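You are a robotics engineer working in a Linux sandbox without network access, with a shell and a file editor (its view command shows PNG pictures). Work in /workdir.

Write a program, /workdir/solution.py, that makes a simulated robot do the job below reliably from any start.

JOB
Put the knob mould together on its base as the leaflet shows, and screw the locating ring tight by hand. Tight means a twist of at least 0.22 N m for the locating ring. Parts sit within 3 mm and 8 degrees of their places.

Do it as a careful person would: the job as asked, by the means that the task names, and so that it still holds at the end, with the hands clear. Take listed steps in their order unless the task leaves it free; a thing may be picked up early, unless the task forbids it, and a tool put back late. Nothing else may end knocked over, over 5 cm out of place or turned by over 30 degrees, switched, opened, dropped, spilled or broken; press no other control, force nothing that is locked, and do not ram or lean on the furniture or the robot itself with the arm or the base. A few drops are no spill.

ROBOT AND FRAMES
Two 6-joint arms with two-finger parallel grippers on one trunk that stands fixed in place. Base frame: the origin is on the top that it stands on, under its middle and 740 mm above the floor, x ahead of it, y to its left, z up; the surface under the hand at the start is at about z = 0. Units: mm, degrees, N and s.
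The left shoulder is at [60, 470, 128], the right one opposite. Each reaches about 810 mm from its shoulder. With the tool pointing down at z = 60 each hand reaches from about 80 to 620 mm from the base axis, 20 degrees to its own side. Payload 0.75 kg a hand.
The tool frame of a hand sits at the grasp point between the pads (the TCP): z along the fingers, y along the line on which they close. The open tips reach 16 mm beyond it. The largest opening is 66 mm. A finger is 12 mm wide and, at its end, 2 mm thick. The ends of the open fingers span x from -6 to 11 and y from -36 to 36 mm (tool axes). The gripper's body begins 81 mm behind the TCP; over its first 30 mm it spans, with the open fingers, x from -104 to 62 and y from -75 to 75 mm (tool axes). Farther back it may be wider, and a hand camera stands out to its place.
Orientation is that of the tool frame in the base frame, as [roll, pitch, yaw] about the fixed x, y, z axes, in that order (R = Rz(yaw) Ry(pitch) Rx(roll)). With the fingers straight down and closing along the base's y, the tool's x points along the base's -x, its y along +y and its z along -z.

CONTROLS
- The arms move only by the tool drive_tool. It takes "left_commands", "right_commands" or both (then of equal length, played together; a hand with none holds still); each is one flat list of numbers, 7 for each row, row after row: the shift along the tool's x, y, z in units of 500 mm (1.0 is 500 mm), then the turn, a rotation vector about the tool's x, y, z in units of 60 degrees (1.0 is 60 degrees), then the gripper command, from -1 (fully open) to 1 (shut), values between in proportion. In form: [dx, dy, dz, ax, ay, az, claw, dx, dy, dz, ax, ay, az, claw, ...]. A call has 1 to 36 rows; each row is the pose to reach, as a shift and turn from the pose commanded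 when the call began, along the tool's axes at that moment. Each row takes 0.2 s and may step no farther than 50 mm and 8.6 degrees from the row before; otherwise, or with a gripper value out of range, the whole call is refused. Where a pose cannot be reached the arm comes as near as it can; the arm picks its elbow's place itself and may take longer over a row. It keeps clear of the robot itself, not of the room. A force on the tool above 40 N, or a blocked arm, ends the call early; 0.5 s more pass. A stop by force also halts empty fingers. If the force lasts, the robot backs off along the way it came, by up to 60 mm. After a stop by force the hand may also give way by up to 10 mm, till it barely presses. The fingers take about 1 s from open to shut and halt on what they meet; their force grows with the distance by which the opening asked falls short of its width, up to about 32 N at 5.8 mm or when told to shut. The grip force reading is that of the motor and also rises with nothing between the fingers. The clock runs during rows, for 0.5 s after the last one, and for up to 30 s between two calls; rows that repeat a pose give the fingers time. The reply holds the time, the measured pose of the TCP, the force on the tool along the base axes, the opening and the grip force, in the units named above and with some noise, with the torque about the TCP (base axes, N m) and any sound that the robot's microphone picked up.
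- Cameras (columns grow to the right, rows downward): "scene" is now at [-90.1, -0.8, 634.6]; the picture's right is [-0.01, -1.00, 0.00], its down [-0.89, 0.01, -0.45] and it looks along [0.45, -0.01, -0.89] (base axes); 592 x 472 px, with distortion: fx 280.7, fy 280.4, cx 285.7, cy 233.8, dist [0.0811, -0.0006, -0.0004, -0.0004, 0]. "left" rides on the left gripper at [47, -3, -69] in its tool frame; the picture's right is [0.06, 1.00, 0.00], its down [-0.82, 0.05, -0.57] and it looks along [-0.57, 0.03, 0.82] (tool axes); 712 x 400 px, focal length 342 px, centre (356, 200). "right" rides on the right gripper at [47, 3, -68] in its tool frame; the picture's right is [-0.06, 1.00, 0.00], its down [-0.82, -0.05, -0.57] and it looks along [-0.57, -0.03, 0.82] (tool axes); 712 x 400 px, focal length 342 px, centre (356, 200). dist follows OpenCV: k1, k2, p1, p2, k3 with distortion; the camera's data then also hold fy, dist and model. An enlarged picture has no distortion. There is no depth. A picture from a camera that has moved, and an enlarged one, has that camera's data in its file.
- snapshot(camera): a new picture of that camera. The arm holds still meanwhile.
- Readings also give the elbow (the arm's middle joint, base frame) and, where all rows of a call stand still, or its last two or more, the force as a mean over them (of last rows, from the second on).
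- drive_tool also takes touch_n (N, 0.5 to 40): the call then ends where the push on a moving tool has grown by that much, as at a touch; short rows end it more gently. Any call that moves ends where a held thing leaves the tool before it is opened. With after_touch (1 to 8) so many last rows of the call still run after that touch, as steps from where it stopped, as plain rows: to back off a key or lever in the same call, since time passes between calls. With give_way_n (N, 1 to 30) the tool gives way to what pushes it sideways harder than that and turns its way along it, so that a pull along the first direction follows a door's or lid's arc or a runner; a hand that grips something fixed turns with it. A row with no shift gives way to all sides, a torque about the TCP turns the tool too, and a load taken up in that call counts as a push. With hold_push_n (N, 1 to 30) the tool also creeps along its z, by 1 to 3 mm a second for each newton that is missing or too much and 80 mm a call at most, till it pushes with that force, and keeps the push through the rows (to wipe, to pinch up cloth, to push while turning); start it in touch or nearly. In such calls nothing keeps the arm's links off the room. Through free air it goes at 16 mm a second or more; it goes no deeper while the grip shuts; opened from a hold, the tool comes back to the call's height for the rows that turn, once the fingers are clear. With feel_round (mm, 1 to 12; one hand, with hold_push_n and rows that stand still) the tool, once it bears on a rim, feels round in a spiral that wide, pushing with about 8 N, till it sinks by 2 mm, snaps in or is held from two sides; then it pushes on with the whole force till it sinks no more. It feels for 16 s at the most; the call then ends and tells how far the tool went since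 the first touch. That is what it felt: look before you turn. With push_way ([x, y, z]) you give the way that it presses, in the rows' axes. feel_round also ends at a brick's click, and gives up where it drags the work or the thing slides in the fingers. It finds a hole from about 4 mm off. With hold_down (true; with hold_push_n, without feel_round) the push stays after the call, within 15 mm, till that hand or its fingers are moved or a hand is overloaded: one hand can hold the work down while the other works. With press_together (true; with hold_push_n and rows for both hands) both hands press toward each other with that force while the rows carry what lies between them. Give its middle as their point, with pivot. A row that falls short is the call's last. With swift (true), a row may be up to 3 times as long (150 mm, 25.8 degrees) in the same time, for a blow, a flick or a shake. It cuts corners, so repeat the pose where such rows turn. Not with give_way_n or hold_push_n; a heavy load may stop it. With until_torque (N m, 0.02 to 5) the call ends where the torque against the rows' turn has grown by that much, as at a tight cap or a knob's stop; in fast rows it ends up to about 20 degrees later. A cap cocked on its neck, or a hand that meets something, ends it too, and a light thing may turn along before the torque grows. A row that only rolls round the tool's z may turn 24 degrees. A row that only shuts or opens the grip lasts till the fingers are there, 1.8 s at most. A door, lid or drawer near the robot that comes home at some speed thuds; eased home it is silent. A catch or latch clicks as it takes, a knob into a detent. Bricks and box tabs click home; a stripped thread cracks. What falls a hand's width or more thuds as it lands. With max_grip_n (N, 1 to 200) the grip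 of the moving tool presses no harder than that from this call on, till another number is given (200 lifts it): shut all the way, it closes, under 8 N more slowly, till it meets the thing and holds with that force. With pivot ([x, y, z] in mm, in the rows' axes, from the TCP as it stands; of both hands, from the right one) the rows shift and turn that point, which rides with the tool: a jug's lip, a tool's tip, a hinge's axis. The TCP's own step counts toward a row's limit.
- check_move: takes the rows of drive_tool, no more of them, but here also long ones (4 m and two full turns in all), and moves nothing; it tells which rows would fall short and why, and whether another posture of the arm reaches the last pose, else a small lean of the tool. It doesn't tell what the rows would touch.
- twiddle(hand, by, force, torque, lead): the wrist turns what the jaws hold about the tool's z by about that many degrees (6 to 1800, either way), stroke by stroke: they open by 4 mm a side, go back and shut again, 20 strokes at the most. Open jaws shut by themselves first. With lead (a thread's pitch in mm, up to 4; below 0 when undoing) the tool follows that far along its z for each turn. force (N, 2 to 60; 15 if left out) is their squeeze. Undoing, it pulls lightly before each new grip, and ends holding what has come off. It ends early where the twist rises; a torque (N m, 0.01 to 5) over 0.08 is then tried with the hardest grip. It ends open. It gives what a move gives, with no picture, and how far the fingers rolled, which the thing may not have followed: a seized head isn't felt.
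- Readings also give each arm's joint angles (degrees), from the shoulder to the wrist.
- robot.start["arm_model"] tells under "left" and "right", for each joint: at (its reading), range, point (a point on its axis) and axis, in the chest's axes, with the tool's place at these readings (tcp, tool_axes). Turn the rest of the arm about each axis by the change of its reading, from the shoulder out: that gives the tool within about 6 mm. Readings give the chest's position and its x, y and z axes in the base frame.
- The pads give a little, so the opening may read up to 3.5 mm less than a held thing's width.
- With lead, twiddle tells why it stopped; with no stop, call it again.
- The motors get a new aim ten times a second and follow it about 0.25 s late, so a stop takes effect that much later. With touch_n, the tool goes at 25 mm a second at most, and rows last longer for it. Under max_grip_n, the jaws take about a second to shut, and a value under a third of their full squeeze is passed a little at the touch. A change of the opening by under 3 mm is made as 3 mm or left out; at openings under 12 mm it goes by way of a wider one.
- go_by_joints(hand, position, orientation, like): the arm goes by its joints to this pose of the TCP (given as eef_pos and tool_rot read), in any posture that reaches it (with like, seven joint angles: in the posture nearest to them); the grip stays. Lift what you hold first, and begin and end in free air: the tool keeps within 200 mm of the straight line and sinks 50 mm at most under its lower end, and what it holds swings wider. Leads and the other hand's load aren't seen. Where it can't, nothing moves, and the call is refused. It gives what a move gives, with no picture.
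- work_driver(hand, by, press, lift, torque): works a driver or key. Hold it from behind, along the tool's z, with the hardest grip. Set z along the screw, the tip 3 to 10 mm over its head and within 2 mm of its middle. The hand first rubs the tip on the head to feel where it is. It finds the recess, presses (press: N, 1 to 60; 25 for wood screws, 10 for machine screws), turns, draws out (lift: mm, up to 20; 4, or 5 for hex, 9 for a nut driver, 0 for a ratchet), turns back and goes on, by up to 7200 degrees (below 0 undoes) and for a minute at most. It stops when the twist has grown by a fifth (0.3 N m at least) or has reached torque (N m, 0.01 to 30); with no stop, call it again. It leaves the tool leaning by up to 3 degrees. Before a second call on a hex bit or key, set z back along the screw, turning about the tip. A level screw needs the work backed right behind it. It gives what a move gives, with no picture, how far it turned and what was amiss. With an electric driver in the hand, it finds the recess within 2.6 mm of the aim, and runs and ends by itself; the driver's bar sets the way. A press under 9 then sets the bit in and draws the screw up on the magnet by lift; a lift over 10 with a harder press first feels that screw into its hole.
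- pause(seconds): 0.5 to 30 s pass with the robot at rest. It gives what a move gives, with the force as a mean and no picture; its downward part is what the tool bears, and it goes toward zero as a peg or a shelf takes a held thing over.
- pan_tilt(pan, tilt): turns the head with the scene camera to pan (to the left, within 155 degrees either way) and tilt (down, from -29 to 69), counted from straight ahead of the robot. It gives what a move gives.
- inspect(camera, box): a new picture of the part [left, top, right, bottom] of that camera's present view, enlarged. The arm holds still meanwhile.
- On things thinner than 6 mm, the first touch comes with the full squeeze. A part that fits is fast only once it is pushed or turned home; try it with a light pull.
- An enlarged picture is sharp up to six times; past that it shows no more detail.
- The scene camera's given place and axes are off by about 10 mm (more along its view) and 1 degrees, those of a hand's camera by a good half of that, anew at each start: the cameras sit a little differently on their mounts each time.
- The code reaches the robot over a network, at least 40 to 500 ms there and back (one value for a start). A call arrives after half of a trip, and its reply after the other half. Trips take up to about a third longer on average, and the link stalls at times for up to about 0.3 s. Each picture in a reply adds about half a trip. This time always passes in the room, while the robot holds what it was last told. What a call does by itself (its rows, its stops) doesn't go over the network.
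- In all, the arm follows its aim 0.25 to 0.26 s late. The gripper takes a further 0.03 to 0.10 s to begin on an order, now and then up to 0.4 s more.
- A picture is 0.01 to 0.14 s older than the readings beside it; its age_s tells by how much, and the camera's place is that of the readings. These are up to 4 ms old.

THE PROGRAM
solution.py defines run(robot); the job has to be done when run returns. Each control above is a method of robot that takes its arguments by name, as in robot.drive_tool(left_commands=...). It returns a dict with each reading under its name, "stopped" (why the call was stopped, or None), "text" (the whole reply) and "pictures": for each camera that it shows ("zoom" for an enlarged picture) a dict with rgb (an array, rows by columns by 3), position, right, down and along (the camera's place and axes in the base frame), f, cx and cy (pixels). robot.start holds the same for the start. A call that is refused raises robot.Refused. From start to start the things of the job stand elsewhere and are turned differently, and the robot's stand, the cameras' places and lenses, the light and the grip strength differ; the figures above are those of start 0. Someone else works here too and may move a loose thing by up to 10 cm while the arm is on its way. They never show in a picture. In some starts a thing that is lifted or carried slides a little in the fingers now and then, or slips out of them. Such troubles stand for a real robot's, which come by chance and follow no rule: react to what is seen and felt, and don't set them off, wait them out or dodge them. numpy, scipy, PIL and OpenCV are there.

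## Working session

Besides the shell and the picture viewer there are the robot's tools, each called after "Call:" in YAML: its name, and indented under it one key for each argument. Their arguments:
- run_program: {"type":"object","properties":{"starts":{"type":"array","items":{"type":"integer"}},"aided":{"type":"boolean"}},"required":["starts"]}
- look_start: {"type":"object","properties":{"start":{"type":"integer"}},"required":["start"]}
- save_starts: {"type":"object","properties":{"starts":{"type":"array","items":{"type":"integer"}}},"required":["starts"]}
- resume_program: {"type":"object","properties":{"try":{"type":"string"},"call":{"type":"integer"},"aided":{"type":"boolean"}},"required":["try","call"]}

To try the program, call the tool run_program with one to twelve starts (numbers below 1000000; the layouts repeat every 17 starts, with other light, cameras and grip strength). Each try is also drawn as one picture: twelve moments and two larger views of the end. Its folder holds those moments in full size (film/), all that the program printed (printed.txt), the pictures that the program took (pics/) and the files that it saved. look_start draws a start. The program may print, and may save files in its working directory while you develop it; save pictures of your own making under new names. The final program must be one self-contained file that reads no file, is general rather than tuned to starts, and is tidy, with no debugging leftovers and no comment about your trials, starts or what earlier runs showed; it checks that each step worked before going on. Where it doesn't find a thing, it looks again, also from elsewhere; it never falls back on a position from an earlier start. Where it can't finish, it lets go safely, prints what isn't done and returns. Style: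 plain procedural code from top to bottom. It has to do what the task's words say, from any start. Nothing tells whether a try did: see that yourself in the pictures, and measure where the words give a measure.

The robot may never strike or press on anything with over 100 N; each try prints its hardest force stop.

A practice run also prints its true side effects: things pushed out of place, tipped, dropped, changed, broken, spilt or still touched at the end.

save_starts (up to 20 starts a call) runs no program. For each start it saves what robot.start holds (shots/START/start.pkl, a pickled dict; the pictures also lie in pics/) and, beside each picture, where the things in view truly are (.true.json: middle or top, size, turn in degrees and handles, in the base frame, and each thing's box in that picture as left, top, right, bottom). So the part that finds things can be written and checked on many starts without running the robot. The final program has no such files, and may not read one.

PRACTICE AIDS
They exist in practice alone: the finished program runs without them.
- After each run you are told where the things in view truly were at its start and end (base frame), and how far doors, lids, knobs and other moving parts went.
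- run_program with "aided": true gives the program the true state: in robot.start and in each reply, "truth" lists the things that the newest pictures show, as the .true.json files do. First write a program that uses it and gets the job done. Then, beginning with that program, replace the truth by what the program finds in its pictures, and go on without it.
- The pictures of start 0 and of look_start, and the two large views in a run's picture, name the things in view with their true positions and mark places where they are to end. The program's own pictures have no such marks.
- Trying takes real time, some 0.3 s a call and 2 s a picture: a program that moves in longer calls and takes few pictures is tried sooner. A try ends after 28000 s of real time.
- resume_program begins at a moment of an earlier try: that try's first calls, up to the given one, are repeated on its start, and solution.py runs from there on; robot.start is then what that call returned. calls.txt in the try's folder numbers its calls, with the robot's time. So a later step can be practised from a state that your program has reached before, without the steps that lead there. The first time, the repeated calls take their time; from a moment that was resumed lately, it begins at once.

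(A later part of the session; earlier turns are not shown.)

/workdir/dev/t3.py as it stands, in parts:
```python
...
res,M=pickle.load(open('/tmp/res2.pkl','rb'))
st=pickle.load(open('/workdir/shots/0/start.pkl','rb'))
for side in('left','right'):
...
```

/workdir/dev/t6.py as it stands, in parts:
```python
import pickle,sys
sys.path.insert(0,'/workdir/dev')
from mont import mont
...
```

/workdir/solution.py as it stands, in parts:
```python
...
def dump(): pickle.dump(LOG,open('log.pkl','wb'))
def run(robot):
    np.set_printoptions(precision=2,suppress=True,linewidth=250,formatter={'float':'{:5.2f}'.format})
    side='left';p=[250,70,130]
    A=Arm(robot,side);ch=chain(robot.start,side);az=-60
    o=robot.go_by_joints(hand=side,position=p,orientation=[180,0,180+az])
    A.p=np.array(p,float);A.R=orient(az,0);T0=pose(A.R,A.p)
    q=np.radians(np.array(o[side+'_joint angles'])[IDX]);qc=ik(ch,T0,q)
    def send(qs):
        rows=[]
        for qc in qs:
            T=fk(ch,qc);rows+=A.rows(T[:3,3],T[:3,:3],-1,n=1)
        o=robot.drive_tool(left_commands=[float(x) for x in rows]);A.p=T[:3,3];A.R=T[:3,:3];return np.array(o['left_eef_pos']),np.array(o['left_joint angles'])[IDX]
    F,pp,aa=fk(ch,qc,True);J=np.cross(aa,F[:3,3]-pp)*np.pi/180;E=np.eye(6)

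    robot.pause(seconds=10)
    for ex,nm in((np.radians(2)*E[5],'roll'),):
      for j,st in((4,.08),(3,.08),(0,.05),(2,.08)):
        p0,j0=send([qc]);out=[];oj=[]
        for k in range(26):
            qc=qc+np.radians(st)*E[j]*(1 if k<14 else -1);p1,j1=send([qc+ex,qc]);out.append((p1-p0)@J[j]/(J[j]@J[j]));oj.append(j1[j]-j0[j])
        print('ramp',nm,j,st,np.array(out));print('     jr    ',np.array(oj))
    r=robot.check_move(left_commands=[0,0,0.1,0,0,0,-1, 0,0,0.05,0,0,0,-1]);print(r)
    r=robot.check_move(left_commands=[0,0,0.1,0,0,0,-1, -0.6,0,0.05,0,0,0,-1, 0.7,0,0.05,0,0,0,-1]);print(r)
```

```bash
cd /workdir; df -h . | tail -1; mkdir -p src
cat > src/a_geom.py <<'E'
import math

import cv2
import numpy as np
from scipy.spatial import ConvexHull
from scipy.spatial.transform import Rotation

DEG = math.pi / 180
UP = np.array([0.0, 0.0, 1.0])


class Trouble(Exception):
    """A step could not be done."""


# ---------------------------------------------------------------- poses (4 x 4 matrices, mm and radians)

def pose(rotation=np.eye(3), place=(0, 0, 0)):
    matrix = np.eye(4)
    matrix[:3, :3] = rotation
    matrix[:3, 3] = place
    return matrix


def shift(x=0.0, y=0.0, z=0.0):
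    return pose(place=(x, y, z))


def turn(axis, angle):
    """Turn about the x (0), y (1) or z (2) axis."""
    matrix = np.eye(4)
    i, j = (axis + 1) % 3, (axis + 2) % 3
    matrix[i, i] = matrix[j, j] = math.cos(angle)
    matrix[j, i] = math.sin(angle)
    matrix[i, j] = -matrix[j, i]
    return matrix


def invert(matrix):
    return pose(matrix[:3, :3].T, -matrix[:3, :3].T @ matrix[:3, 3])


def carry(matrix, points):
    return np.asarray(points, float) @ matrix[:3, :3].T + matrix[:3, 3]


def from_vector(vector):
    return pose(cv2.Rodrigues(np.array(vector[3:], float))[0], vector[:3])


def to_vector(matrix):
    return np.r_[matrix[:3, 3], Rotation.from_matrix(matrix[:3, :3]).as_rotvec()]


def norm(vector):
    return float(np.linalg.norm(vector))


def heading(vector):
    return math.atan2(vector[1], vector[0])


def tool_axes(azimuth, pitch):
    """Fingers down, camera looking toward azimuth, fingers leaning that way by pitch."""
    return turn(2, azimuth) @ turn(1, math.pi - pitch)


def hull(points):
    """A convex solid as rows [nx, ny, nz, d]; inside, n . p + d < 0 for all rows."""
    return np.unique(ConvexHull(points).equations.round(5), axis=0)


def box(x0, x1, y0, y1, z0, z1):
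    return hull([(x, y, z) for x in (x0, x1) for y in (y0, y1) for z in (z0, z1)])


def post(x, y, radius, z0, z1):
    angles = np.arange(12) * math.pi / 6
    return hull([(x + radius * math.cos(a), y + radius * math.sin(a), z) for a in angles for z in (z0, z1)])


def placed(matrix, solids):
    back = invert(matrix)
    return [solid @ back for solid in solids]

E
cat > src/c_arm.py <<'E'

# ---------------------------------------------------------------- arm kinematics
# Joints: waist, shoulder, elbow, forearm roll, wrist pitch, wrist roll.

JOINT_LOW = np.array([-150, -165, 16, -110, 14, -165]) * DEG
JOINT_HIGH = np.array([150, -12, 150, 110, 121, 165]) * DEG


def frames(arm, q):
    """The frames at the elbow, the wrist and the tool."""
    elbow = shift(*arm['shoulder']) @ turn(2, q[0]) @ turn(1, q[1]) @ shift(arm['upper']) @ turn(1, q[2])
    wrist = elbow @ turn(0, q[3]) @ shift(arm['fore']) @ turn(1, q[4])
    return elbow, wrist, wrist @ turn(0, q[5]) @ shift(arm['hand']) @ turn(1, math.pi / 2)


def forward(arm, q):
    return frames(arm, q)[2]


def inverse(arm, tool):
    """Joints for a tool pose; out of reach, the arm comes out stretched toward it."""
    wrist = tool[:3, 3] - arm['hand'] * tool[:3, 2] - arm['shoulder']
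    upper, fore = arm['upper'], arm['fore']
    elbow = math.acos(min(1.0, max(-1.0, (wrist @ wrist - upper ** 2 - fore ** 2) / (2 * upper * fore))))
    shoulder = -math.atan2(wrist[2], math.hypot(wrist[0], wrist[1])) \
        - math.atan2(fore * math.sin(elbow), upper + fore * math.cos(elbow))
    rest = (turn(2, heading(wrist)) @ turn(1, shoulder + elbow)).T @ tool @ turn(1, -math.pi / 2)
    return np.array([heading(wrist), shoulder, elbow, math.atan2(rest[1, 0], -rest[2, 0]),
                     math.acos(min(1.0, max(-1.0, rest[0, 0]))), math.atan2(rest[0, 1], rest[0, 2])])


def joint_room(q):
    """How far the joints are from their limits; below zero they are beyond."""
    return float(min((q - JOINT_LOW).min(), (JOINT_HIGH - q).min()))


def weight_load(arm, q):
    """The share of the arm's own weight that bends each joint, about 1 on a level shoulder."""
    elbow, wrist, tool = frames(arm, q)
    out = np.array([math.cos(q[0]), math.sin(q[0]), 0.0])
    hand = 0.8 * (carry(tool, (-10, 0, -100)) - wrist[:3, 3])
    fore = hand + 1.3 * (wrist[:3, 3] - elbow[:3, 3])
    upper = fore + 2.2 * (elbow[:3, 3] - arm['shoulder'])
    moment = np.cross(UP, hand)
    return np.array([0, upper @ out, fore @ out, moment @ elbow[:3, 0], moment @ wrist[:3, 1], 0]) / 1000


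def joint_error(arm, q):
    """True joints minus read joints."""
    return arm['offset'] + arm['give'] * weight_load(arm, q)


def true_tool(arm):
    return forward(arm, arm['q'])


def reported_camera(picture):
    left, _, right = np.linalg.svd(np.c_[picture['right'], picture['down'], picture['along']])
    return pose(left @ right, picture['position'])


def reported_tool(reply, name):
    return pose(Rotation.from_euler('xyz', reply[name + '_tool_rot'], degrees=True).as_matrix(),
                reply[name + '_eef_pos'])


def take_readings(world, reply):
    for name, arm in world['arms'].items():
        arm['read'] = inverse(arm, reported_tool(reply, name))
        arm['q'] = arm['read'] + joint_error(arm, arm['read'])
        arm['width'] = reply[name + '_width']


def new_arm(start, name):
    model = start['arm_model'][name]
    points = np.array(model['point'])
    mount = invert(reported_tool(start, name)) @ reported_camera(start['pictures'][name])
    return {'name': name, 'side': 1 if name == 'left' else -1,
            'shoulder': points[1] + start['chest position'],
            'upper': norm(points[3] - points[1]), 'fore': norm(points[5] - points[3]),
            'hand': norm(np.array(model['tcp']) - points[5]),
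            'offset': np.zeros(6), 'give': np.zeros(6), 'given_mount': mount, 'mount': mount,
            'lead': np.zeros((2, 6)), 'aim': None, 'claw': -1.0, 'held': None}

E
cat > dev/scan_main.py <<'E'
import pickle
LOG=[]
def send(world, arm, aims, **options):
    robot=world['robot']
    for first in range(0,len(aims),20):
        back=invert(forward(arm,arm['aim']));rows=[]
        for q in aims[first:first+20]:
            v=to_vector(back@forward(arm,q));rows+=[*(v[:3]/500),*(v[3:]/DEG/60),arm['claw']]
        rows=[float(x) for x in rows]
        c=robot.check_move(**{arm['name']+'_commands':rows})
        if 'every row' not in c['text']: print(c['text']);return False
        reply=robot.drive_tool(**{arm['name']+'_commands':rows},**options);arm['aim']=q;take_readings(world,reply)
        if reply['stopped']: print(reply['stopped'])
    world['last']=reply
    return True
def glide(world,arm,q):
    a=arm['aim'];P=[forward(arm,a+(q-a)*t) for t in np.linspace(0,1,11)]
    d=np.array([to_vector(invert(x)@y) for x,y in zip(P,P[1:])])
    n=int(max(np.linalg.norm(d[:,:3],axis=1).max()*10/45,np.linalg.norm(d[:,3:],axis=1).max()*10/(8*DEG)))+1
    return send(world,arm,[a+(q-a)*(k+1)/n for k in range(n)]+[q]*3)
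def run(robot):
    st=robot.start
    world={'robot':robot,'arms':{n:new_arm(st,n) for n in('left','right')}};take_readings(world,st)
    LOG.append({k:v for k,v in st.items()})
    for n,arm in world['arms'].items():
        T=shift(230,330*arm['side'],300)@tool_axes(-30*DEG*arm['side'],0)
        r=robot.go_by_joints(hand=n,position=list(map(float,T[:3,3])),orientation=list(map(float,Rotation.from_matrix(T[:3,:3]).as_euler('xyz',degrees=True))));arm['aim']=inverse(arm,T);take_readings(world,r)
    for n,arm in world['arms'].items():
        s=arm['side'];rest=arm['aim']
        for x,y,az,pi in [(260,330,0,-15),(300,130,0,-15),(160,150,0,-15),(160,260,-90,-10),(330,300,-90,-10),(330,250,70,0),(280,520,0,-15)]:
            C=shift(x,y*s,370)@tool_axes(az*s*DEG,pi*DEG);T=C@shift(-47,0,69);q=inverse(arm,T)
            if joint_room(q)<0: print('no',n,x,y,q/DEG);continue
            if glide(world,arm,q):
                p=robot.snapshot(camera=n)['pictures'][n];LOG.append(dict(side=n,pic=p,reply={k:v for k,v in world['last'].items() if k!='pictures'},aim=arm['aim']))
        glide(world,arm,rest)
    pickle.dump(LOG,open('log.pkl','wb'))
E
cat src/a_geom.py src/c_arm.py dev/scan_main.py > solution.py; python3 - <<'E'
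import pickle,sys
sys.path.insert(0,'/workdir')
from solution import *
np.set_printoptions(precision=2,suppress=True)
st=pickle.load(open('/workdir/shots/0/start.pkl','rb'))
for n in('left','right'):
    a=new_arm(st,n);T=reported_tool(st,n);q=inverse(a,T);print(a['shoulder'],a['upper'],a['fore'],a['hand'],q/DEG,st[n+'_joint angles'],abs(forward(a,q)-T).max(),weight_load(a,q))
s=1;arm=new_arm(st,'left')
for x,y,az,pi in [(260,330,0,-15),(300,130,0,-15),(160,150,0,-15),(160,260,-90,-10),(330,300,-90,-10),(330,250,70,0),(280,520,0,-15)]:
    C=shift(x,y*s,370)@tool_axes(az*s*DEG,pi*DEG);T=C@shift(-47,0,69);q=inverse(arm,T);print(T[:3,3],q/DEG,joint_room(q))
E
```

```text
/dev/vda        252G  1.9G   80G   3% /
[ 60.  469.7 128.1] 305.85802261833845 300.0435468394546 199.7260373611813 [-55.89 -38.06  18.5    0.13 110.45 -55.75] [55.9, 40.9, 0.0, 29.4, 0.0, 110.6, 55.7] 1.1368683772161603e-13 [ 0.    0.9   0.37 -0.01  0.    0.  ]
[  60.  -470.3  128.1] 305.92418995561627 299.9725820804295 199.71171723261506 [ 49.09 -80.82  66.08  -0.11 105.31  48.96] [49.0, -2.0, 0.0, 77.3, -0.1, 105.4, 48.9] 5.684341886080802e-14 [0.   0.49 0.38 0.01 0.   0.  ]
[287.54 330.   291.19] [-26.58 -86.91  77.2   -7.23 113.02 -28.63] 0.13930403621701815
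[327.54 130.   291.19] [-46.78 -51.75  29.04 -12.91 122.44 -52.8 ] -0.025097788122472764
[187.54 150.   291.19] [-60.72 -76.33  65.02 -13.75 108.27 -64.26] 0.22222262085392663
[160.   225.7  293.89] [-70.26 -89.73  78.85   3.58 110.26  20.71] 0.18736463996708164
[330.   265.7  293.89] [-41.48 -77.3   64.96   7.9  108.83  50.65] 0.21239547938853254
[346.07 294.17 301.  ] [ -31.53  -81.76   68.28    0.    103.48 -101.53] 0.3058283415464145
[307.54 520.   291.19] [  9.54 -88.57  78.93   2.7  114.42  10.34] 0.1148843075144903
```

```bash
cd /workdir && ls -la . src dev runs && cat src/a_geom.py src/c_arm.py dev/scan_main.py
```

```text
.:
total 44
drwxr-xr-x  8 agent agent 4096 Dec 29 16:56 .
drwxr-xr-x 22 root  root  4096 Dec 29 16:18 ..
drwxr-xr-x  2 agent agent 4096 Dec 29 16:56 dev
drwxr-xr-x  2 agent agent 4096 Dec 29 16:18 pics
drwxr-xr-x 10 agent agent 4096 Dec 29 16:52 runs
drwxr-xr-x 19 agent agent 4096 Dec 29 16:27 shots
-rw-r--r--  1 agent agent 7892 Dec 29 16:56 solution.py
drwxr-xr-x  2 agent agent 4096 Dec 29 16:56 src
drwxr-xr-x  3 agent agent 4096 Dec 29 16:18 start0

dev:
total 12584
drwxr-xr-x 2 agent agent     4096 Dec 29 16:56 .
drwxr-xr-x 8 agent agent     4096 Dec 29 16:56 ..
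-rw-r--r-- 1 agent agent     1596 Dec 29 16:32 base.py
-rw-r--r-- 1 agent agent     1720 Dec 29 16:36 dimfit.py
-rw-r--r-- 1 agent agent 12822608 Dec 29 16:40 fing0.pkl
-rw-r--r-- 1 agent agent     1235 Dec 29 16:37 kin0.py
-rw-r--r-- 1 agent agent      590 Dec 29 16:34 mont.py
-rw-r--r-- 1 agent agent     2185 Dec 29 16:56 scan_main.py
-rw-r--r-- 1 agent agent      982 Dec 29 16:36 t1.py
-rw-r--r-- 1 agent agent     1054 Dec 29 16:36 t2.py
-rw-r--r-- 1 agent agent     1241 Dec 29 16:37 t3.py
-rw-r--r-- 1 agent agent     1295 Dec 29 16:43 t4.py
-rw-r--r-- 1 agent agent     1512 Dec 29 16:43 t5.py
-rw-r--r-- 1 agent agent     2734 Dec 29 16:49 t6.py
-rw-r--r-- 1 agent agent     6561 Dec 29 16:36 vis0.py

runs:
total 40
drwxr-xr-x 10 agent agent 4096 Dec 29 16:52 .
drwxr-xr-x  8 agent agent 4096 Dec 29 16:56 ..
drwxr-xr-x  4 agent agent 4096 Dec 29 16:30 002_start0
drwxr-xr-x  4 agent agent 4096 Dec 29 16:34 003_start0
drwxr-xr-x  4 agent agent 4096 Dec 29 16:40 004_start0
drwxr-xr-x  4 agent agent 4096 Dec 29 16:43 005_start0
drwxr-xr-x  4 agent agent 4096 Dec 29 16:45 006_start0
drwxr-xr-x  4 agent agent 4096 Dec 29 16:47 007_start0
drwxr-xr-x  4 agent agent 4096 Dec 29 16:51 008_start0
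drwxr-xr-x  4 agent agent 4096 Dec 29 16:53 009_start0

src:
total 16
drwxr-xr-x 2 agent agent 4096 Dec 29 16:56 .
drwxr-xr-x 8 agent agent 4096 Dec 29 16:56 ..
-rw-r--r-- 1 agent agent 2126 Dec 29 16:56 a_geom.py
-rw-r--r-- 1 agent agent 3581 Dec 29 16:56 c_arm.py
import math

import cv2
import numpy as np
from scipy.spatial import ConvexHull
from scipy.spatial.transform import Rotation

DEG = math.pi / 180
UP = np.array([0.0, 0.0, 1.0])


class Trouble(Exception):
    """A step could not be done."""


# ---------------------------------------------------------------- poses (4 x 4 matrices, mm and radians)

def pose(rotation=np.eye(3), place=(0, 0, 0)):
    matrix = np.eye(4)
    matrix[:3, :3] = rotation
    matrix[:3, 3] = place
    return matrix


def shift(x=0.0, y=0.0, z=0.0):
    return pose(place=(x, y, z))


def turn(axis, angle):
    """Turn about the x (0), y (1) or z (2) axis."""
    matrix = np.eye(4)
    i, j = (axis + 1) % 3, (axis + 2) % 3
    matrix[i, i] = matrix[j, j] = math.cos(angle)
    matrix[j, i] = math.sin(angle)
    matrix[i, j] = -matrix[j, i]
    return matrix


def invert(matrix):
    return pose(matrix[:3, :3].T, -matrix[:3, :3].T @ matrix[:3, 3])


def carry(matrix, points):
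    return np.asarray(points, float) @ matrix[:3, :3].T + matrix[:3, 3]


def from_vector(vector):
    return pose(cv2.Rodrigues(np.array(vector[3:], float))[0], vector[:3])


def to_vector(matrix):
    return np.r_[matrix[:3, 3], Rotation.from_matrix(matrix[:3, :3]).as_rotvec()]


def norm(vector):
    return float(np.linalg.norm(vector))


def heading(vector):
    return math.atan2(vector[1], vector[0])


def tool_axes(azimuth, pitch):
    """Fingers down, camera looking toward azimuth, fingers leaning that way by pitch."""
    return turn(2, azimuth) @ turn(1, math.pi - pitch)


def hull(points):
    """A convex solid as rows [nx, ny, nz, d]; inside, n . p + d < 0 for all rows."""
    return np.unique(ConvexHull(points).equations.round(5), axis=0)


def box(x0, x1, y0, y1, z0, z1):
    return hull([(x, y, z) for x in (x0, x1) for y in (y0, y1) for z in (z0, z1)])


def post(x, y, radius, z0, z1):
    angles = np.arange(12) * math.pi / 6
    return hull([(x + radius * math.cos(a), y + radius * math.sin(a), z) for a in angles for z in (z0, z1)])


def placed(matrix, solids):
    back = invert(matrix)
    return [solid @ back for solid in solids]


# ---------------------------------------------------------------- arm kinematics
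# Joints: waist, shoulder, elbow, forearm roll, wrist pitch, wrist roll.

JOINT_LOW = np.array([-150, -165, 16, -110, 14, -165]) * DEG
JOINT_HIGH = np.array([150, -12, 150, 110, 121, 165]) * DEG


def frames(arm, q):
    """The frames at the elbow, the wrist and the tool."""
    elbow = shift(*arm['shoulder']) @ turn(2, q[0]) @ turn(1, q[1]) @ shift(arm['upper']) @ turn(1, q[2])
    wrist = elbow @ turn(0, q[3]) @ shift(arm['fore']) @ turn(1, q[4])
    return elbow, wrist, wrist @ turn(0, q[5]) @ shift(arm['hand']) @ turn(1, math.pi / 2)


def forward(arm, q):
    return frames(arm, q)[2]


def inverse(arm, tool):
    """Joints for a tool pose; out of reach, the arm comes out stretched toward it."""
    wrist = tool[:3, 3] - arm['hand'] * tool[:3, 2] - arm['shoulder']
    upper, fore = arm['upper'], arm['fore']
    elbow = math.acos(min(1.0, max(-1.0, (wrist @ wrist - upper ** 2 - fore ** 2) / (2 * upper * fore))))
    shoulder = -math.atan2(wrist[2], math.hypot(wrist[0], wrist[1])) \
        - math.atan2(fore * math.sin(elbow), upper + fore * math.cos(elbow))
    rest = (turn(2, heading(wrist)) @ turn(1, shoulder + elbow)).T @ tool @ turn(1, -math.pi / 2)
    return np.array([heading(wrist), shoulder, elbow, math.atan2(rest[1, 0], -rest[2, 0]),
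                     math.acos(min(1.0, max(-1.0, rest[0, 0]))), math.atan2(rest[0, 1], rest[0, 2])])


def joint_room(q):
    """How far the joints are from their limits; below zero they are beyond."""
    return float(min((q - JOINT_LOW).min(), (JOINT_HIGH - q).min()))


def weight_load(arm, q):
    """The share of the arm's own weight that bends each joint, about 1 on a level shoulder."""
    elbow, wrist, tool = frames(arm, q)
    out = np.array([math.cos(q[0]), math.sin(q[0]), 0.0])
    hand = 0.8 * (carry(tool, (-10, 0, -100)) - wrist[:3, 3])
    fore = hand + 1.3 * (wrist[:3, 3] - elbow[:3, 3])
    upper = fore + 2.2 * (elbow[:3, 3] - arm['shoulder'])
    moment = np.cross(UP, hand)
    return np.array([0, upper @ out, fore @ out, moment @ elbow[:3, 0], moment @ wrist[:3, 1], 0]) / 1000


def joint_error(arm, q):
    """True joints minus read joints."""
    return arm['offset'] + arm['give'] * weight_load(arm, q)


def true_tool(arm):
    return forward(arm, arm['q'])


def reported_camera(picture):
    left, _, right = np.linalg.svd(np.c_[picture['right'], picture['down'], picture['along']])
    return pose(left @ right, picture['position'])


def reported_tool(reply, name):
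    return pose(Rotation.from_euler('xyz', reply[name + '_tool_rot'], degrees=True).as_matrix(),
                reply[name + '_eef_pos'])


def take_readings(world, reply):
    for name, arm in world['arms'].items():
        arm['read'] = inverse(arm, reported_tool(reply, name))
        arm['q'] = arm['read'] + joint_error(arm, arm['read'])
        arm['width'] = reply[name + '_width']


def new_arm(start, name):
    model = start['arm_model'][name]
    points = np.array(model['point'])
    mount = invert(reported_tool(start, name)) @ reported_camera(start['pictures'][name])
    return {'name': name, 'side': 1 if name == 'left' else -1,
            'shoulder': points[1] + start['chest position'],
            'upper': norm(points[3] - points[1]), 'fore': norm(points[5] - points[3]),
            'hand': norm(np.array(model['tcp']) - points[5]),
            'offset': np.zeros(6), 'give': np.zeros(6), 'given_mount': mount, 'mount': mount,
            'lead': np.zeros((2, 6)), 'aim': None, 'claw': -1.0, 'held': None}

import pickle
LOG=[]
def send(world, arm, aims, **options):
    robot=world['robot']
    for first in range(0,len(aims),20):
        back=invert(forward(arm,arm['aim']));rows=[]
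        for q in aims[first:first+20]:
            v=to_vector(back@forward(arm,q));rows+=[*(v[:3]/500),*(v[3:]/DEG/60),arm['claw']]
        rows=[float(x) for x in rows]
        c=robot.check_move(**{arm['name']+'_commands':rows})
        if 'every row' not in c['text']: print(c['text']);return False
        reply=robot.drive_tool(**{arm['name']+'_commands':rows},**options);arm['aim']=q;take_readings(world,reply)
        if reply['stopped']: print(reply['stopped'])
    world['last']=reply
    return True
def glide(world,arm,q):
    a=arm['aim'];P=[forward(arm,a+(q-a)*t) for t in np.linspace(0,1,11)]
    d=np.array([to_vector(invert(x)@y) for x,y in zip(P,P[1:])])
    n=int(max(np.linalg.norm(d[:,:3],axis=1).max()*10/45,np.linalg.norm(d[:,3:],axis=1).max()*10/(8*DEG)))+1
    return send(world,arm,[a+(q-a)*(k+1)/n for k in range(n)]+[q]*3)
def run(robot):
    st=robot.start
    world={'robot':robot,'arms':{n:new_arm(st,n) for n in('left','right')}};take_readings(world,st)
    LOG.append({k:v for k,v in st.items()})
    for n,arm in world['arms'].items():
        T=shift(230,330*arm['side'],300)@tool_axes(-30*DEG*arm['side'],0)
        r=robot.go_by_joints(hand=n,position=list(map(float,T[:3,3])),orientation=list(map(float,Rotation.from_matrix(T[:3,:3]).as_euler('xyz',degrees=True))));arm['aim']=inverse(arm,T);take_readings(world,r)
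    for n,arm in world['arms'].items():
        s=arm['side'];rest=arm['aim']
        for x,y,az,pi in [(260,330,0,-15),(300,130,0,-15),(160,150,0,-15),(160,260,-90,-10),(330,300,-90,-10),(330,250,70,0),(280,520,0,-15)]:
            C=shift(x,y*s,370)@tool_axes(az*s*DEG,pi*DEG);T=C@shift(-47,0,69);q=inverse(arm,T)
            if joint_room(q)<0: print('no',n,x,y,q/DEG);continue
            if glide(world,arm,q):
                p=robot.snapshot(camera=n)['pictures'][n];LOG.append(dict(side=n,pic=p,reply={k:v for k,v in world['last'].items() if k!='pictures'},aim=arm['aim']))
        glide(world,arm,rest)
    pickle.dump(LOG,open('log.pkl','wb'))
```

```bash
cd /workdir && cat dev/vis0.py && cat dev/dimfit.py && cat dev/base.py && cat dev/mont.py && cat shots/0/pics/*scene*.true.json | head -150
```

```text
import numpy as np, cv2, math
from scipy.spatial.transform import Rotation as Rot
from scipy.ndimage import map_coordinates
def pose(R=np.eye(3),p=(0,0,0)):
    T=np.eye(4);T[:3,:3]=R;T[:3,3]=p;return T
def inv(T): return pose(T[:3,:3].T,-T[:3,:3].T@T[:3,3])
def twist(v): return pose(Rot.from_rotvec(v[3:]).as_matrix(),v[:3])
def untwist(T): return np.r_[T[:3,3],Rot.from_matrix(T[:3,:3]).as_rotvec()]
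def apply(T,P): return np.asarray(P)@T[:3,:3].T+T[:3,3]
def rpy(a): return Rot.from_euler('xyz',a,degrees=True).as_matrix()
def camT(p): 
    R=np.c_[p['right'],p['down'],p['along']];U,_,V=np.linalg.svd(R);return pose(U@V,p['position'])
def project(pic,Pc): return np.c_[Pc[:,0]/Pc[:,2]*pic['f']+pic['cx'],Pc[:,1]/Pc[:,2]*pic['f']+pic['cy']]-0.5
def seg(a,b,n):
    a=np.array(a,float);b=np.array(b,float);t=(np.arange(n)+1)/(n+1)
    return a+t[:,None]*(b-a),np.tile((b-a)/np.linalg.norm(b-a),(n,1))
def circ(x,y,z,r,n):
    a=np.arange(n)*2*np.pi/n
    return np.c_[x+r*np.cos(a),y+r*np.sin(a),np.full(n,z)],np.c_[-np.sin(a),np.cos(a),0*a]
def edges(model,eye):
    out=[]
    for m in model:
        if m[0]=='box':
            x0,x1,y0,y1,z0,z1=m[1:7]
            for z in(z0,z1):
                for y in(y0,y1): out.append(seg([x0,y,z],[x1,y,z],20))
                for x in(x0,x1): out.append(seg([x,y0,z],[x,y1,z],20))
            for x in(x0,x1):
                for y in(y0,y1): out.append(seg([x,y,z0],[x,y,z1],8))
        elif m[0]=='line': out.append(seg(m[1],m[2],20))
        elif m[0]=='rim': out.append(circ(*m[1:5],24))
        elif m[0]=='cyl':
            x,y,r,z0,z1=m[1:6]
            d=eye[:2]-[x,y];a=math.atan2(d[1],d[0]);b=math.acos(min(1,r/np.linalg.norm(d)))
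            for s in(a+b,a-b): out.append(seg([x+r*math.cos(s),y+r*math.sin(s),z0],[x+r*math.cos(s),y+r*math.sin(s),z1],12))
    ids=np.concatenate([np.full(len(o[0]),i) for i,o in enumerate(out)])
    return np.vstack([o[0] for o in out]),np.vstack([o[1] for o in out]),ids
def hidden(model,eye,P,eps=0.25):
    D=P-eye;h=np.zeros(len(P),bool)
    with np.errstate(all='ignore'):
      for m in model:
        if m[0] in('box','solid'):
            lo=np.array(m[1:7:2])+eps;hi=np.array(m[2:7:2])-eps
            a=(lo-eye)/D;b=(hi-eye)/D
            t0=np.minimum(a,b).max(1);t1=np.maximum(a,b).min(1)
        elif m[0]=='cyl':
            x,y,r,z0,z1=m[1:6];e=eye[:2]-[x,y]
            A=(D[:,:2]**2).sum(1);B=D[:,:2]@e;C=e@e-(r-eps)**2;s=np.sqrt(B*B-A*C)
            a=(z0+eps-eye[2])/D[:,2];b=(z1-eps-eye[2])/D[:,2]
            t0=np.maximum((-B-s)/A,np.minimum(a,b));t1=np.minimum((-B+s)/A,np.maximum(a,b))
        else: continue
        h|=(t0<t1)&(t0<1)&(t1>0)
    return h
def prep(pic):
    if 'img' not in pic: pic['img']=cv2.GaussianBlur(np.sqrt(pic['rgb'].astype(np.float32)+4)*8,(0,0),0.7)
    return pic['img']
def profile(pic,uv,n,R):
    img=prep(pic);s=np.arange(-R-1,R+1.01,0.5);t=np.c_[-n[:,1],n[:,0]]
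    acc=0
    for k in(-2,-1,0,1,2):
        X=(uv[:,0]+k*t[:,0])[:,None]+n[:,0,None]*s;Y=(uv[:,1]+k*t[:,1])[:,None]+n[:,1,None]*s
        acc=acc+cv2.remap(img,X.astype(np.float32),Y.astype(np.float32),cv2.INTER_CUBIC,borderMode=cv2.BORDER_REPLICATE)/5
    g=np.linalg.norm(acc[:,2:]-acc[:,:-2],axis=2)
    return s[1:-1],g
def peaks(s,g,sig,gmin=2.0):
    pk=(g[:,1:-1]>=g[:,:-2])&(g[:,1:-1]>g[:,2:])&(g[:,1:-1]>gmin)
    sc=np.where(pk,np.minimum(g[:,1:-1],15)**0.7*np.exp(-0.5*(s[1:-1]/sig)**2),0)
    j=sc.argmax(1)+1;i=np.arange(len(g));a,b,c=g[i,j-1],g[i,j],g[i,j+1]
    off=s[j]+0.5*np.clip(0.5*(a-c)/np.minimum(a-2*b+c,-1e-6),-1,1)
    return off,sc.max(1)>0,b
def fingermask(pic,full):
    return None
def visible(pic,Tco,model,mask=None):
    eye=inv(Tco)[:3,3];P,T,ids=edges(model,eye)
    Pc=apply(Tco,P);uv=project(pic,Pc);h,w=pic['rgb'].shape[:2]
    d=project(pic,apply(Tco,P+0.1*T))-uv;L=np.linalg.norm(d,axis=1)
    ok=~hidden(model,eye,P)&(Pc[:,2]>10)&(uv[:,0]>3)&(uv[:,0]<w-4)&(uv[:,1]>3)&(uv[:,1]<h-4)&(L*Pc[:,2]/pic['f']>0.02)
    if mask is not None:
        q=np.clip((Pc[:,:2]/Pc[:,2:]*342.1+[356,200]).astype(int),0,[711,399]);ok&=~mask[q[:,1],q[:,0]]
    n=np.c_[d[:,1],-d[:,0]]/np.maximum(L,1e-9)[:,None]
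    return ok,P,uv,n,ids
def fit(pics,Tco,model,mask=None,radii=(12,8,5,3,2,2)):
    for R in radii:
        rows=[]
        for pic in pics:
            ok,P,uv,n,ids=visible(pic,Tco,model,mask);P,uv,n=P[ok],uv[ok],n[ok]
            if not len(P): continue
            z=pic['f']/342.1
            s,g=profile(pic,uv,n,int(R*z**0.5)+1);off,good,st=peaks(s,g,R*z**0.5*0.7)
            rows.append((pic,P[good],uv[good]+off[good,None]*n[good],n[good],z))
        for it in range(5):
            J=[];r=[]
            for pic,P,q,n,z in rows:
                Pc=apply(Tco,P);e=((q-project(pic,Pc))*n).sum(1)
                a=np.c_[n*pic['f']/Pc[:,2:],-(n*Pc[:,:2]).sum(1)*pic['f']/Pc[:,2]**2]
                J.append(np.c_[a,np.cross(Pc,a)]/z**0.5);r.append(e/z**0.5)
            J=np.vstack(J);r=np.concatenate(r);c=max(0.4,R*0.25);w=1/(1+(r/c)**2)**2
            dx=np.linalg.solve((J.T*w)@J+np.diag([1e-3]*3+[1]*3),(J.T*w)@r);Tco=twist(dx)@Tco
    return Tco,np.mean(abs(r)<0.7),len(r)
def coarse(pic,Tco,model,mask,sh=60,rots=range(-6,7,2),scales=(0.94,1,1.06)):
    img=prep(pic);gx=cv2.Sobel(img,-1,1,0)/8;gy=cv2.Sobel(img,-1,0,1)/8
    maps=[]
    for k in range(8):
        a=k*np.pi/8;m=np.minimum(np.linalg.norm(gx*np.cos(a)+gy*np.sin(a),axis=2),4)
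        if mask is not None: m[mask]=1
        m=cv2.GaussianBlur(cv2.dilate(m,np.ones((3,3))),(0,0),1.5)
        maps.append(cv2.copyMakeBorder(m,sh,sh,sh,sh,cv2.BORDER_CONSTANT,value=1))
    best=(-1,)
    for ro in rots:
      for sc in scales:
        T=Tco.copy();c=T[:3,3].copy();T[:3,:3]=Rot.from_rotvec(c/np.linalg.norm(c)*np.radians(ro)).as_matrix()@T[:3,:3];T[:3,3]=c*sc
        ok,P,uv,n,ids=visible(pic,T,model);acc=np.zeros((2*sh+1,2*sh+1),np.float32)
        for (u,v),m in zip(uv[ok].round().astype(int),n[ok]):
            acc+=maps[int(round(math.atan2(m[1],m[0])/np.pi*8))%8][v:v+2*sh+1,u:u+2*sh+1]
        acc/=ok.sum();j=np.unravel_index(acc.argmax(),acc.shape)
        if acc[j]>best[0]: best=(acc[j],T,j[1]-sh,j[0]-sh)
    _,T,du,dv=best;c=T[:3,3];c2=c+np.array([du,dv,0])*c[2]/pic['f']
    return pose(Rot.align_vectors([c2],[c])[0].as_matrix())@T
def draw(pic,Tco,model,mask=None,k=1):
    ok,P,uv,n,ids=visible(pic,Tco,model,mask);im=cv2.resize(pic['rgb'],None,fx=k,fy=k,interpolation=cv2.INTER_CUBIC)
    for u,v in uv[ok]: cv2.circle(im,(int(((u+.5)*k-.5)*16),int(((v+.5)*k-.5)*16)),12,(255,0,255),-1,cv2.LINE_AA,4)
    return im
from vis0 import *
from scipy.optimize import least_squares
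def dimfit(views,make,par,free,radii=(3,2,1.5,1.5),fixpose=False,verbose=True):
    """views: list of [pics,Tco,mask]"""
    par=dict(par)
    for R in radii:
        obs=[]
        for k,(pics,T,mask) in enumerate(views):
            for pic in pics:
                ok,P,uv,n,ids=visible(pic,T,make(par),mask);z=pic['f']/342.1
                if not ok.any(): continue
                s,g=profile(pic,uv[ok],n[ok],int(R*z**.5)+1);off,good,st=peaks(s,g,R*z**.5*.7)
                idx=np.where(ok)[0][good];obs.append((k,pic,idx,uv[idx]+off[good,None]*n[idx],n[idx],z,ids[idx]))
        def res(x):
            p=dict(par);p.update(zip(free,x[:len(free)]));m=make(p);out=[]
            for k,pic,idx,q,n,z,_ in obs:
                T=views[k][1] if fixpose else twist(x[len(free)+6*k:][:6]*[1,1,1,.01,.01,.01])@views[k][1]
                P=edges(m,inv(views[k][1])[:3,3])[0][idx]
                out.append(((q-project(pic,apply(T,P)))*n).sum(1)/z**.5)
            return np.concatenate(out)
        x=np.r_[[par[f] for f in free],np.zeros(0 if fixpose else 6*len(views))]
        r0=res(x);J=np.array([(res(x+1e-3*e)-r0)/1e-3 for e in np.eye(len(x))]).T;dx=0*x
        for it in range(15):
            r=r0+J@dx;w=1/(1+(r/0.4)**2)**2;H=(J.T*w)@J+1e-3*np.eye(len(x));dx=-np.linalg.solve(H,(J.T*w)@r0)
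        x=x+dx;par.update(zip(free,x[:len(free)]))
        if not fixpose:
            for k in range(len(views)): views[k][1]=twist(x[len(free)+6*k:][:6]*[1,1,1,.01,.01,.01])@views[k][1]
    if verbose: print({f:round(float(par[f]),2) for f in free},'med res',np.median(abs(r)).round(3),'mean',[np.round(x,2) for x in [np.mean(abs(r)<.7)]])
    return par
import numpy as np, math, pickle, time
from scipy.spatial.transform import Rotation as Rot
def rpy(a): return Rot.from_euler('xyz',a,degrees=True).as_matrix()
def down(yaw): return rpy([180,0,180+yaw])
class Arm:
    def __init__(s,robot,side):
        s.r=robot;s.side=side
        st=robot.start
        s.p=np.array(st[side+'_eef_pos'],float);s.R=rpy(st[side+'_tool_rot']);s.g=-1.;s.last=st
    def rows(s,p,R,g,step=40,astep=8,n=None):
        d=s.R.T@(np.array(p,float)-s.p); rv=Rot.from_matrix(s.R.T@R).as_rotvec(degrees=True)
        if n is None: n=max(1,int(math.ceil(max(np.linalg.norm(d)/step,np.linalg.norm(rv)/astep))))
        out=[]
        for i in range(1,n+1): out+=list(d*i/n/500)+list(rv*i/n/60)+[g]
        return out
    def move(s,p,R=None,g=None,hold=0,step=40,astep=8,**kw):
        R=s.R if R is None else R; g=s.g if g is None else g
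        rows=s.rows(p,R,g,step,astep); rows+=rows[-7:]*hold
        o=s.r.drive_tool(**{s.side+'_commands':[float(x) for x in rows]},**kw)
        s.p=np.array(p,float);s.R=R;s.g=g;s.last=o
        return o
    def meas(s): return np.array(s.last[s.side+'_eef_pos']),rpy(s.last[s.side+'_tool_rot'])
def orient(az,pitch):
    """tool whose camera looks toward azimuth az; fingers lean by pitch toward az"""
    return rpy([0,0,az])@rpy([0,-pitch,0])@down(0)
LOG=[]
def keep(tag,o,**kw):
    d={k:v for k,v in o.items() if k not in('text','pictures')}
    d['pictures']={c:{k:v for k,v in p.items()} for c,p in o.get('pictures',{}).items()}
    d['tag']=tag; d.update(kw); LOG.append(d)
def dump(): pickle.dump(LOG,open('log.pkl','wb'))
import cv2,numpy as np
def mont(ims,path,cols=2,labels=None,scale=1.0):
    h=max(i.shape[0] for i in ims);w=max(i.shape[1] for i in ims)
    rows=(len(ims)+cols-1)//cols
    W=np.zeros((rows*h,cols*w,3),np.uint8)
    for k,i in enumerate(ims):
        i=np.ascontiguousarray(i).copy()
        if labels: cv2.putText(i,str(labels[k]),(5,18),cv2.FONT_HERSHEY_SIMPLEX,0.55,(255,255,0),1,cv2.LINE_AA)
        W[k//cols*h:k//cols*h+i.shape[0],k%cols*w:k%cols*w+i.shape[1]]=i
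    if scale!=1: W=cv2.resize(W,None,fx=scale,fy=scale,interpolation=cv2.INTER_AREA)
    cv2.imwrite(path,W[:,:,::-1])
{"time_s": 0.0, "things": [{"name": "ejector plate", "centre": [193.0, 216.0, 7.0], "size": [94.0, 54.0, 14.0], "yaw": 9.0, "tilt": 0, "foot_top_z": [0.0, 14.0], "box": [185, 226, 210, 266]}, {"name": "core plate", "centre": [106.0, 329.0, 9.0], "size": [160.0, 54.0, 18.0], "yaw": -161.0, "tilt": 0, "foot_top_z": [0.0, 18.0], "box": [121, 245, 160, 320]}, {"name": "cavity plate", "centre": [382.0, 236.0, 14.0], "size": [160.0, 54.0, 27.0], "yaw": -90.0, "tilt": 0, "foot_top_z": [0.0, 27.0], "box": [166, 171, 230, 193]}, {"name": "ejector pin", "centre": [305.0, -155.0, 34.0], "size": [6.0, 6.0, 60.0], "yaw": -90.0, "tilt": 0, "foot_top_z": [4.0, 64.0], "box": [346, 192, 351, 203]}, {"name": "guide pillar", "centre": [305.0, -305.0, 37.0], "size": [12.0, 12.0, 66.0], "yaw": -90.0, "tilt": 0, "foot_top_z": [4.0, 70.0], "box": [404, 189, 417, 204]}, {"name": "return spring", "centre": [385.0, -171.0, 10.0], "size": [15.0, 15.0, 19.0], "yaw": 83.0, "tilt": 0, "foot_top_z": [0.0, 19.0], "box": [346, 176, 352, 184]}, {"name": "core insert", "centre": [233.0, 149.0, 10.0], "size": [24.0, 24.0, 20.0], "yaw": -77.0, "tilt": 0, "foot_top_z": [0.0, 20.0], "box": [222, 225, 232, 236]}, {"name": "ejector pin", "centre": [305.0, -205.0, 34.0], "size": [6.0, 6.0, 60.0], "yaw": -90.0, "tilt": 0, "foot_top_z": [4.0, 64.0], "box": [365, 192, 372, 203]}, {"name": "guide pillar", "centre": [305.0, -355.0, 37.0], "size": [12.0, 12.0, 66.0], "yaw": -90.0, "tilt": 0, "foot_top_z": [4.0, 70.0], "box": [425, 189, 439, 203]}, {"name": "return spring", "centre": [245.0, -460.0, 10.0], "size": [15.0, 15.0, 19.0], "yaw": -128.0, "tilt": 0, "foot_top_z": [0.0, 19.0], "box": [470, 220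, 481, 228]}, {"name": "core insert", "centre": [323.0, -69.0, 10.0], "size": [24.0, 24.0, 20.0], "yaw": -75.0, "tilt": 0, "foot_top_z": [0.0, 20.0], "box": [307, 195, 317, 205]}, {"name": "sprue bush", "centre": [138.0, -226.0, 18.0], "size": [22.0, 22.0, 35.0], "yaw": -146.0, "tilt": 0, "foot_top_z": [0.0, 35.0], "box": [380, 257, 392, 269]}, {"name": "locating ring", "centre": [384.0, -82.0, 10.0], "size": [42.0, 42.0, 19.0], "yaw": -32.0, "tilt": 0, "foot_top_z": [0.0, 19.0], "box": [308, 172, 324, 190]}, {"name": "mould base", "centre": [240.0, 10.0, 24.0], "size": [200.0, 90.0, 48.0], "yaw": -90.0, "tilt": 0, "foot_top_z": [0.0, 48.0], "box": [241, 210, 323, 245]}, {"name": "mould leaflet", "centre": [553.0, -38.0, 133.0], "size": [420.0, 193.0, 265.0], "yaw": -98.0, "tilt": 0, "foot_top_z": [0.0, 265.0], "box": [218, 20, 405, 169]}]}
```

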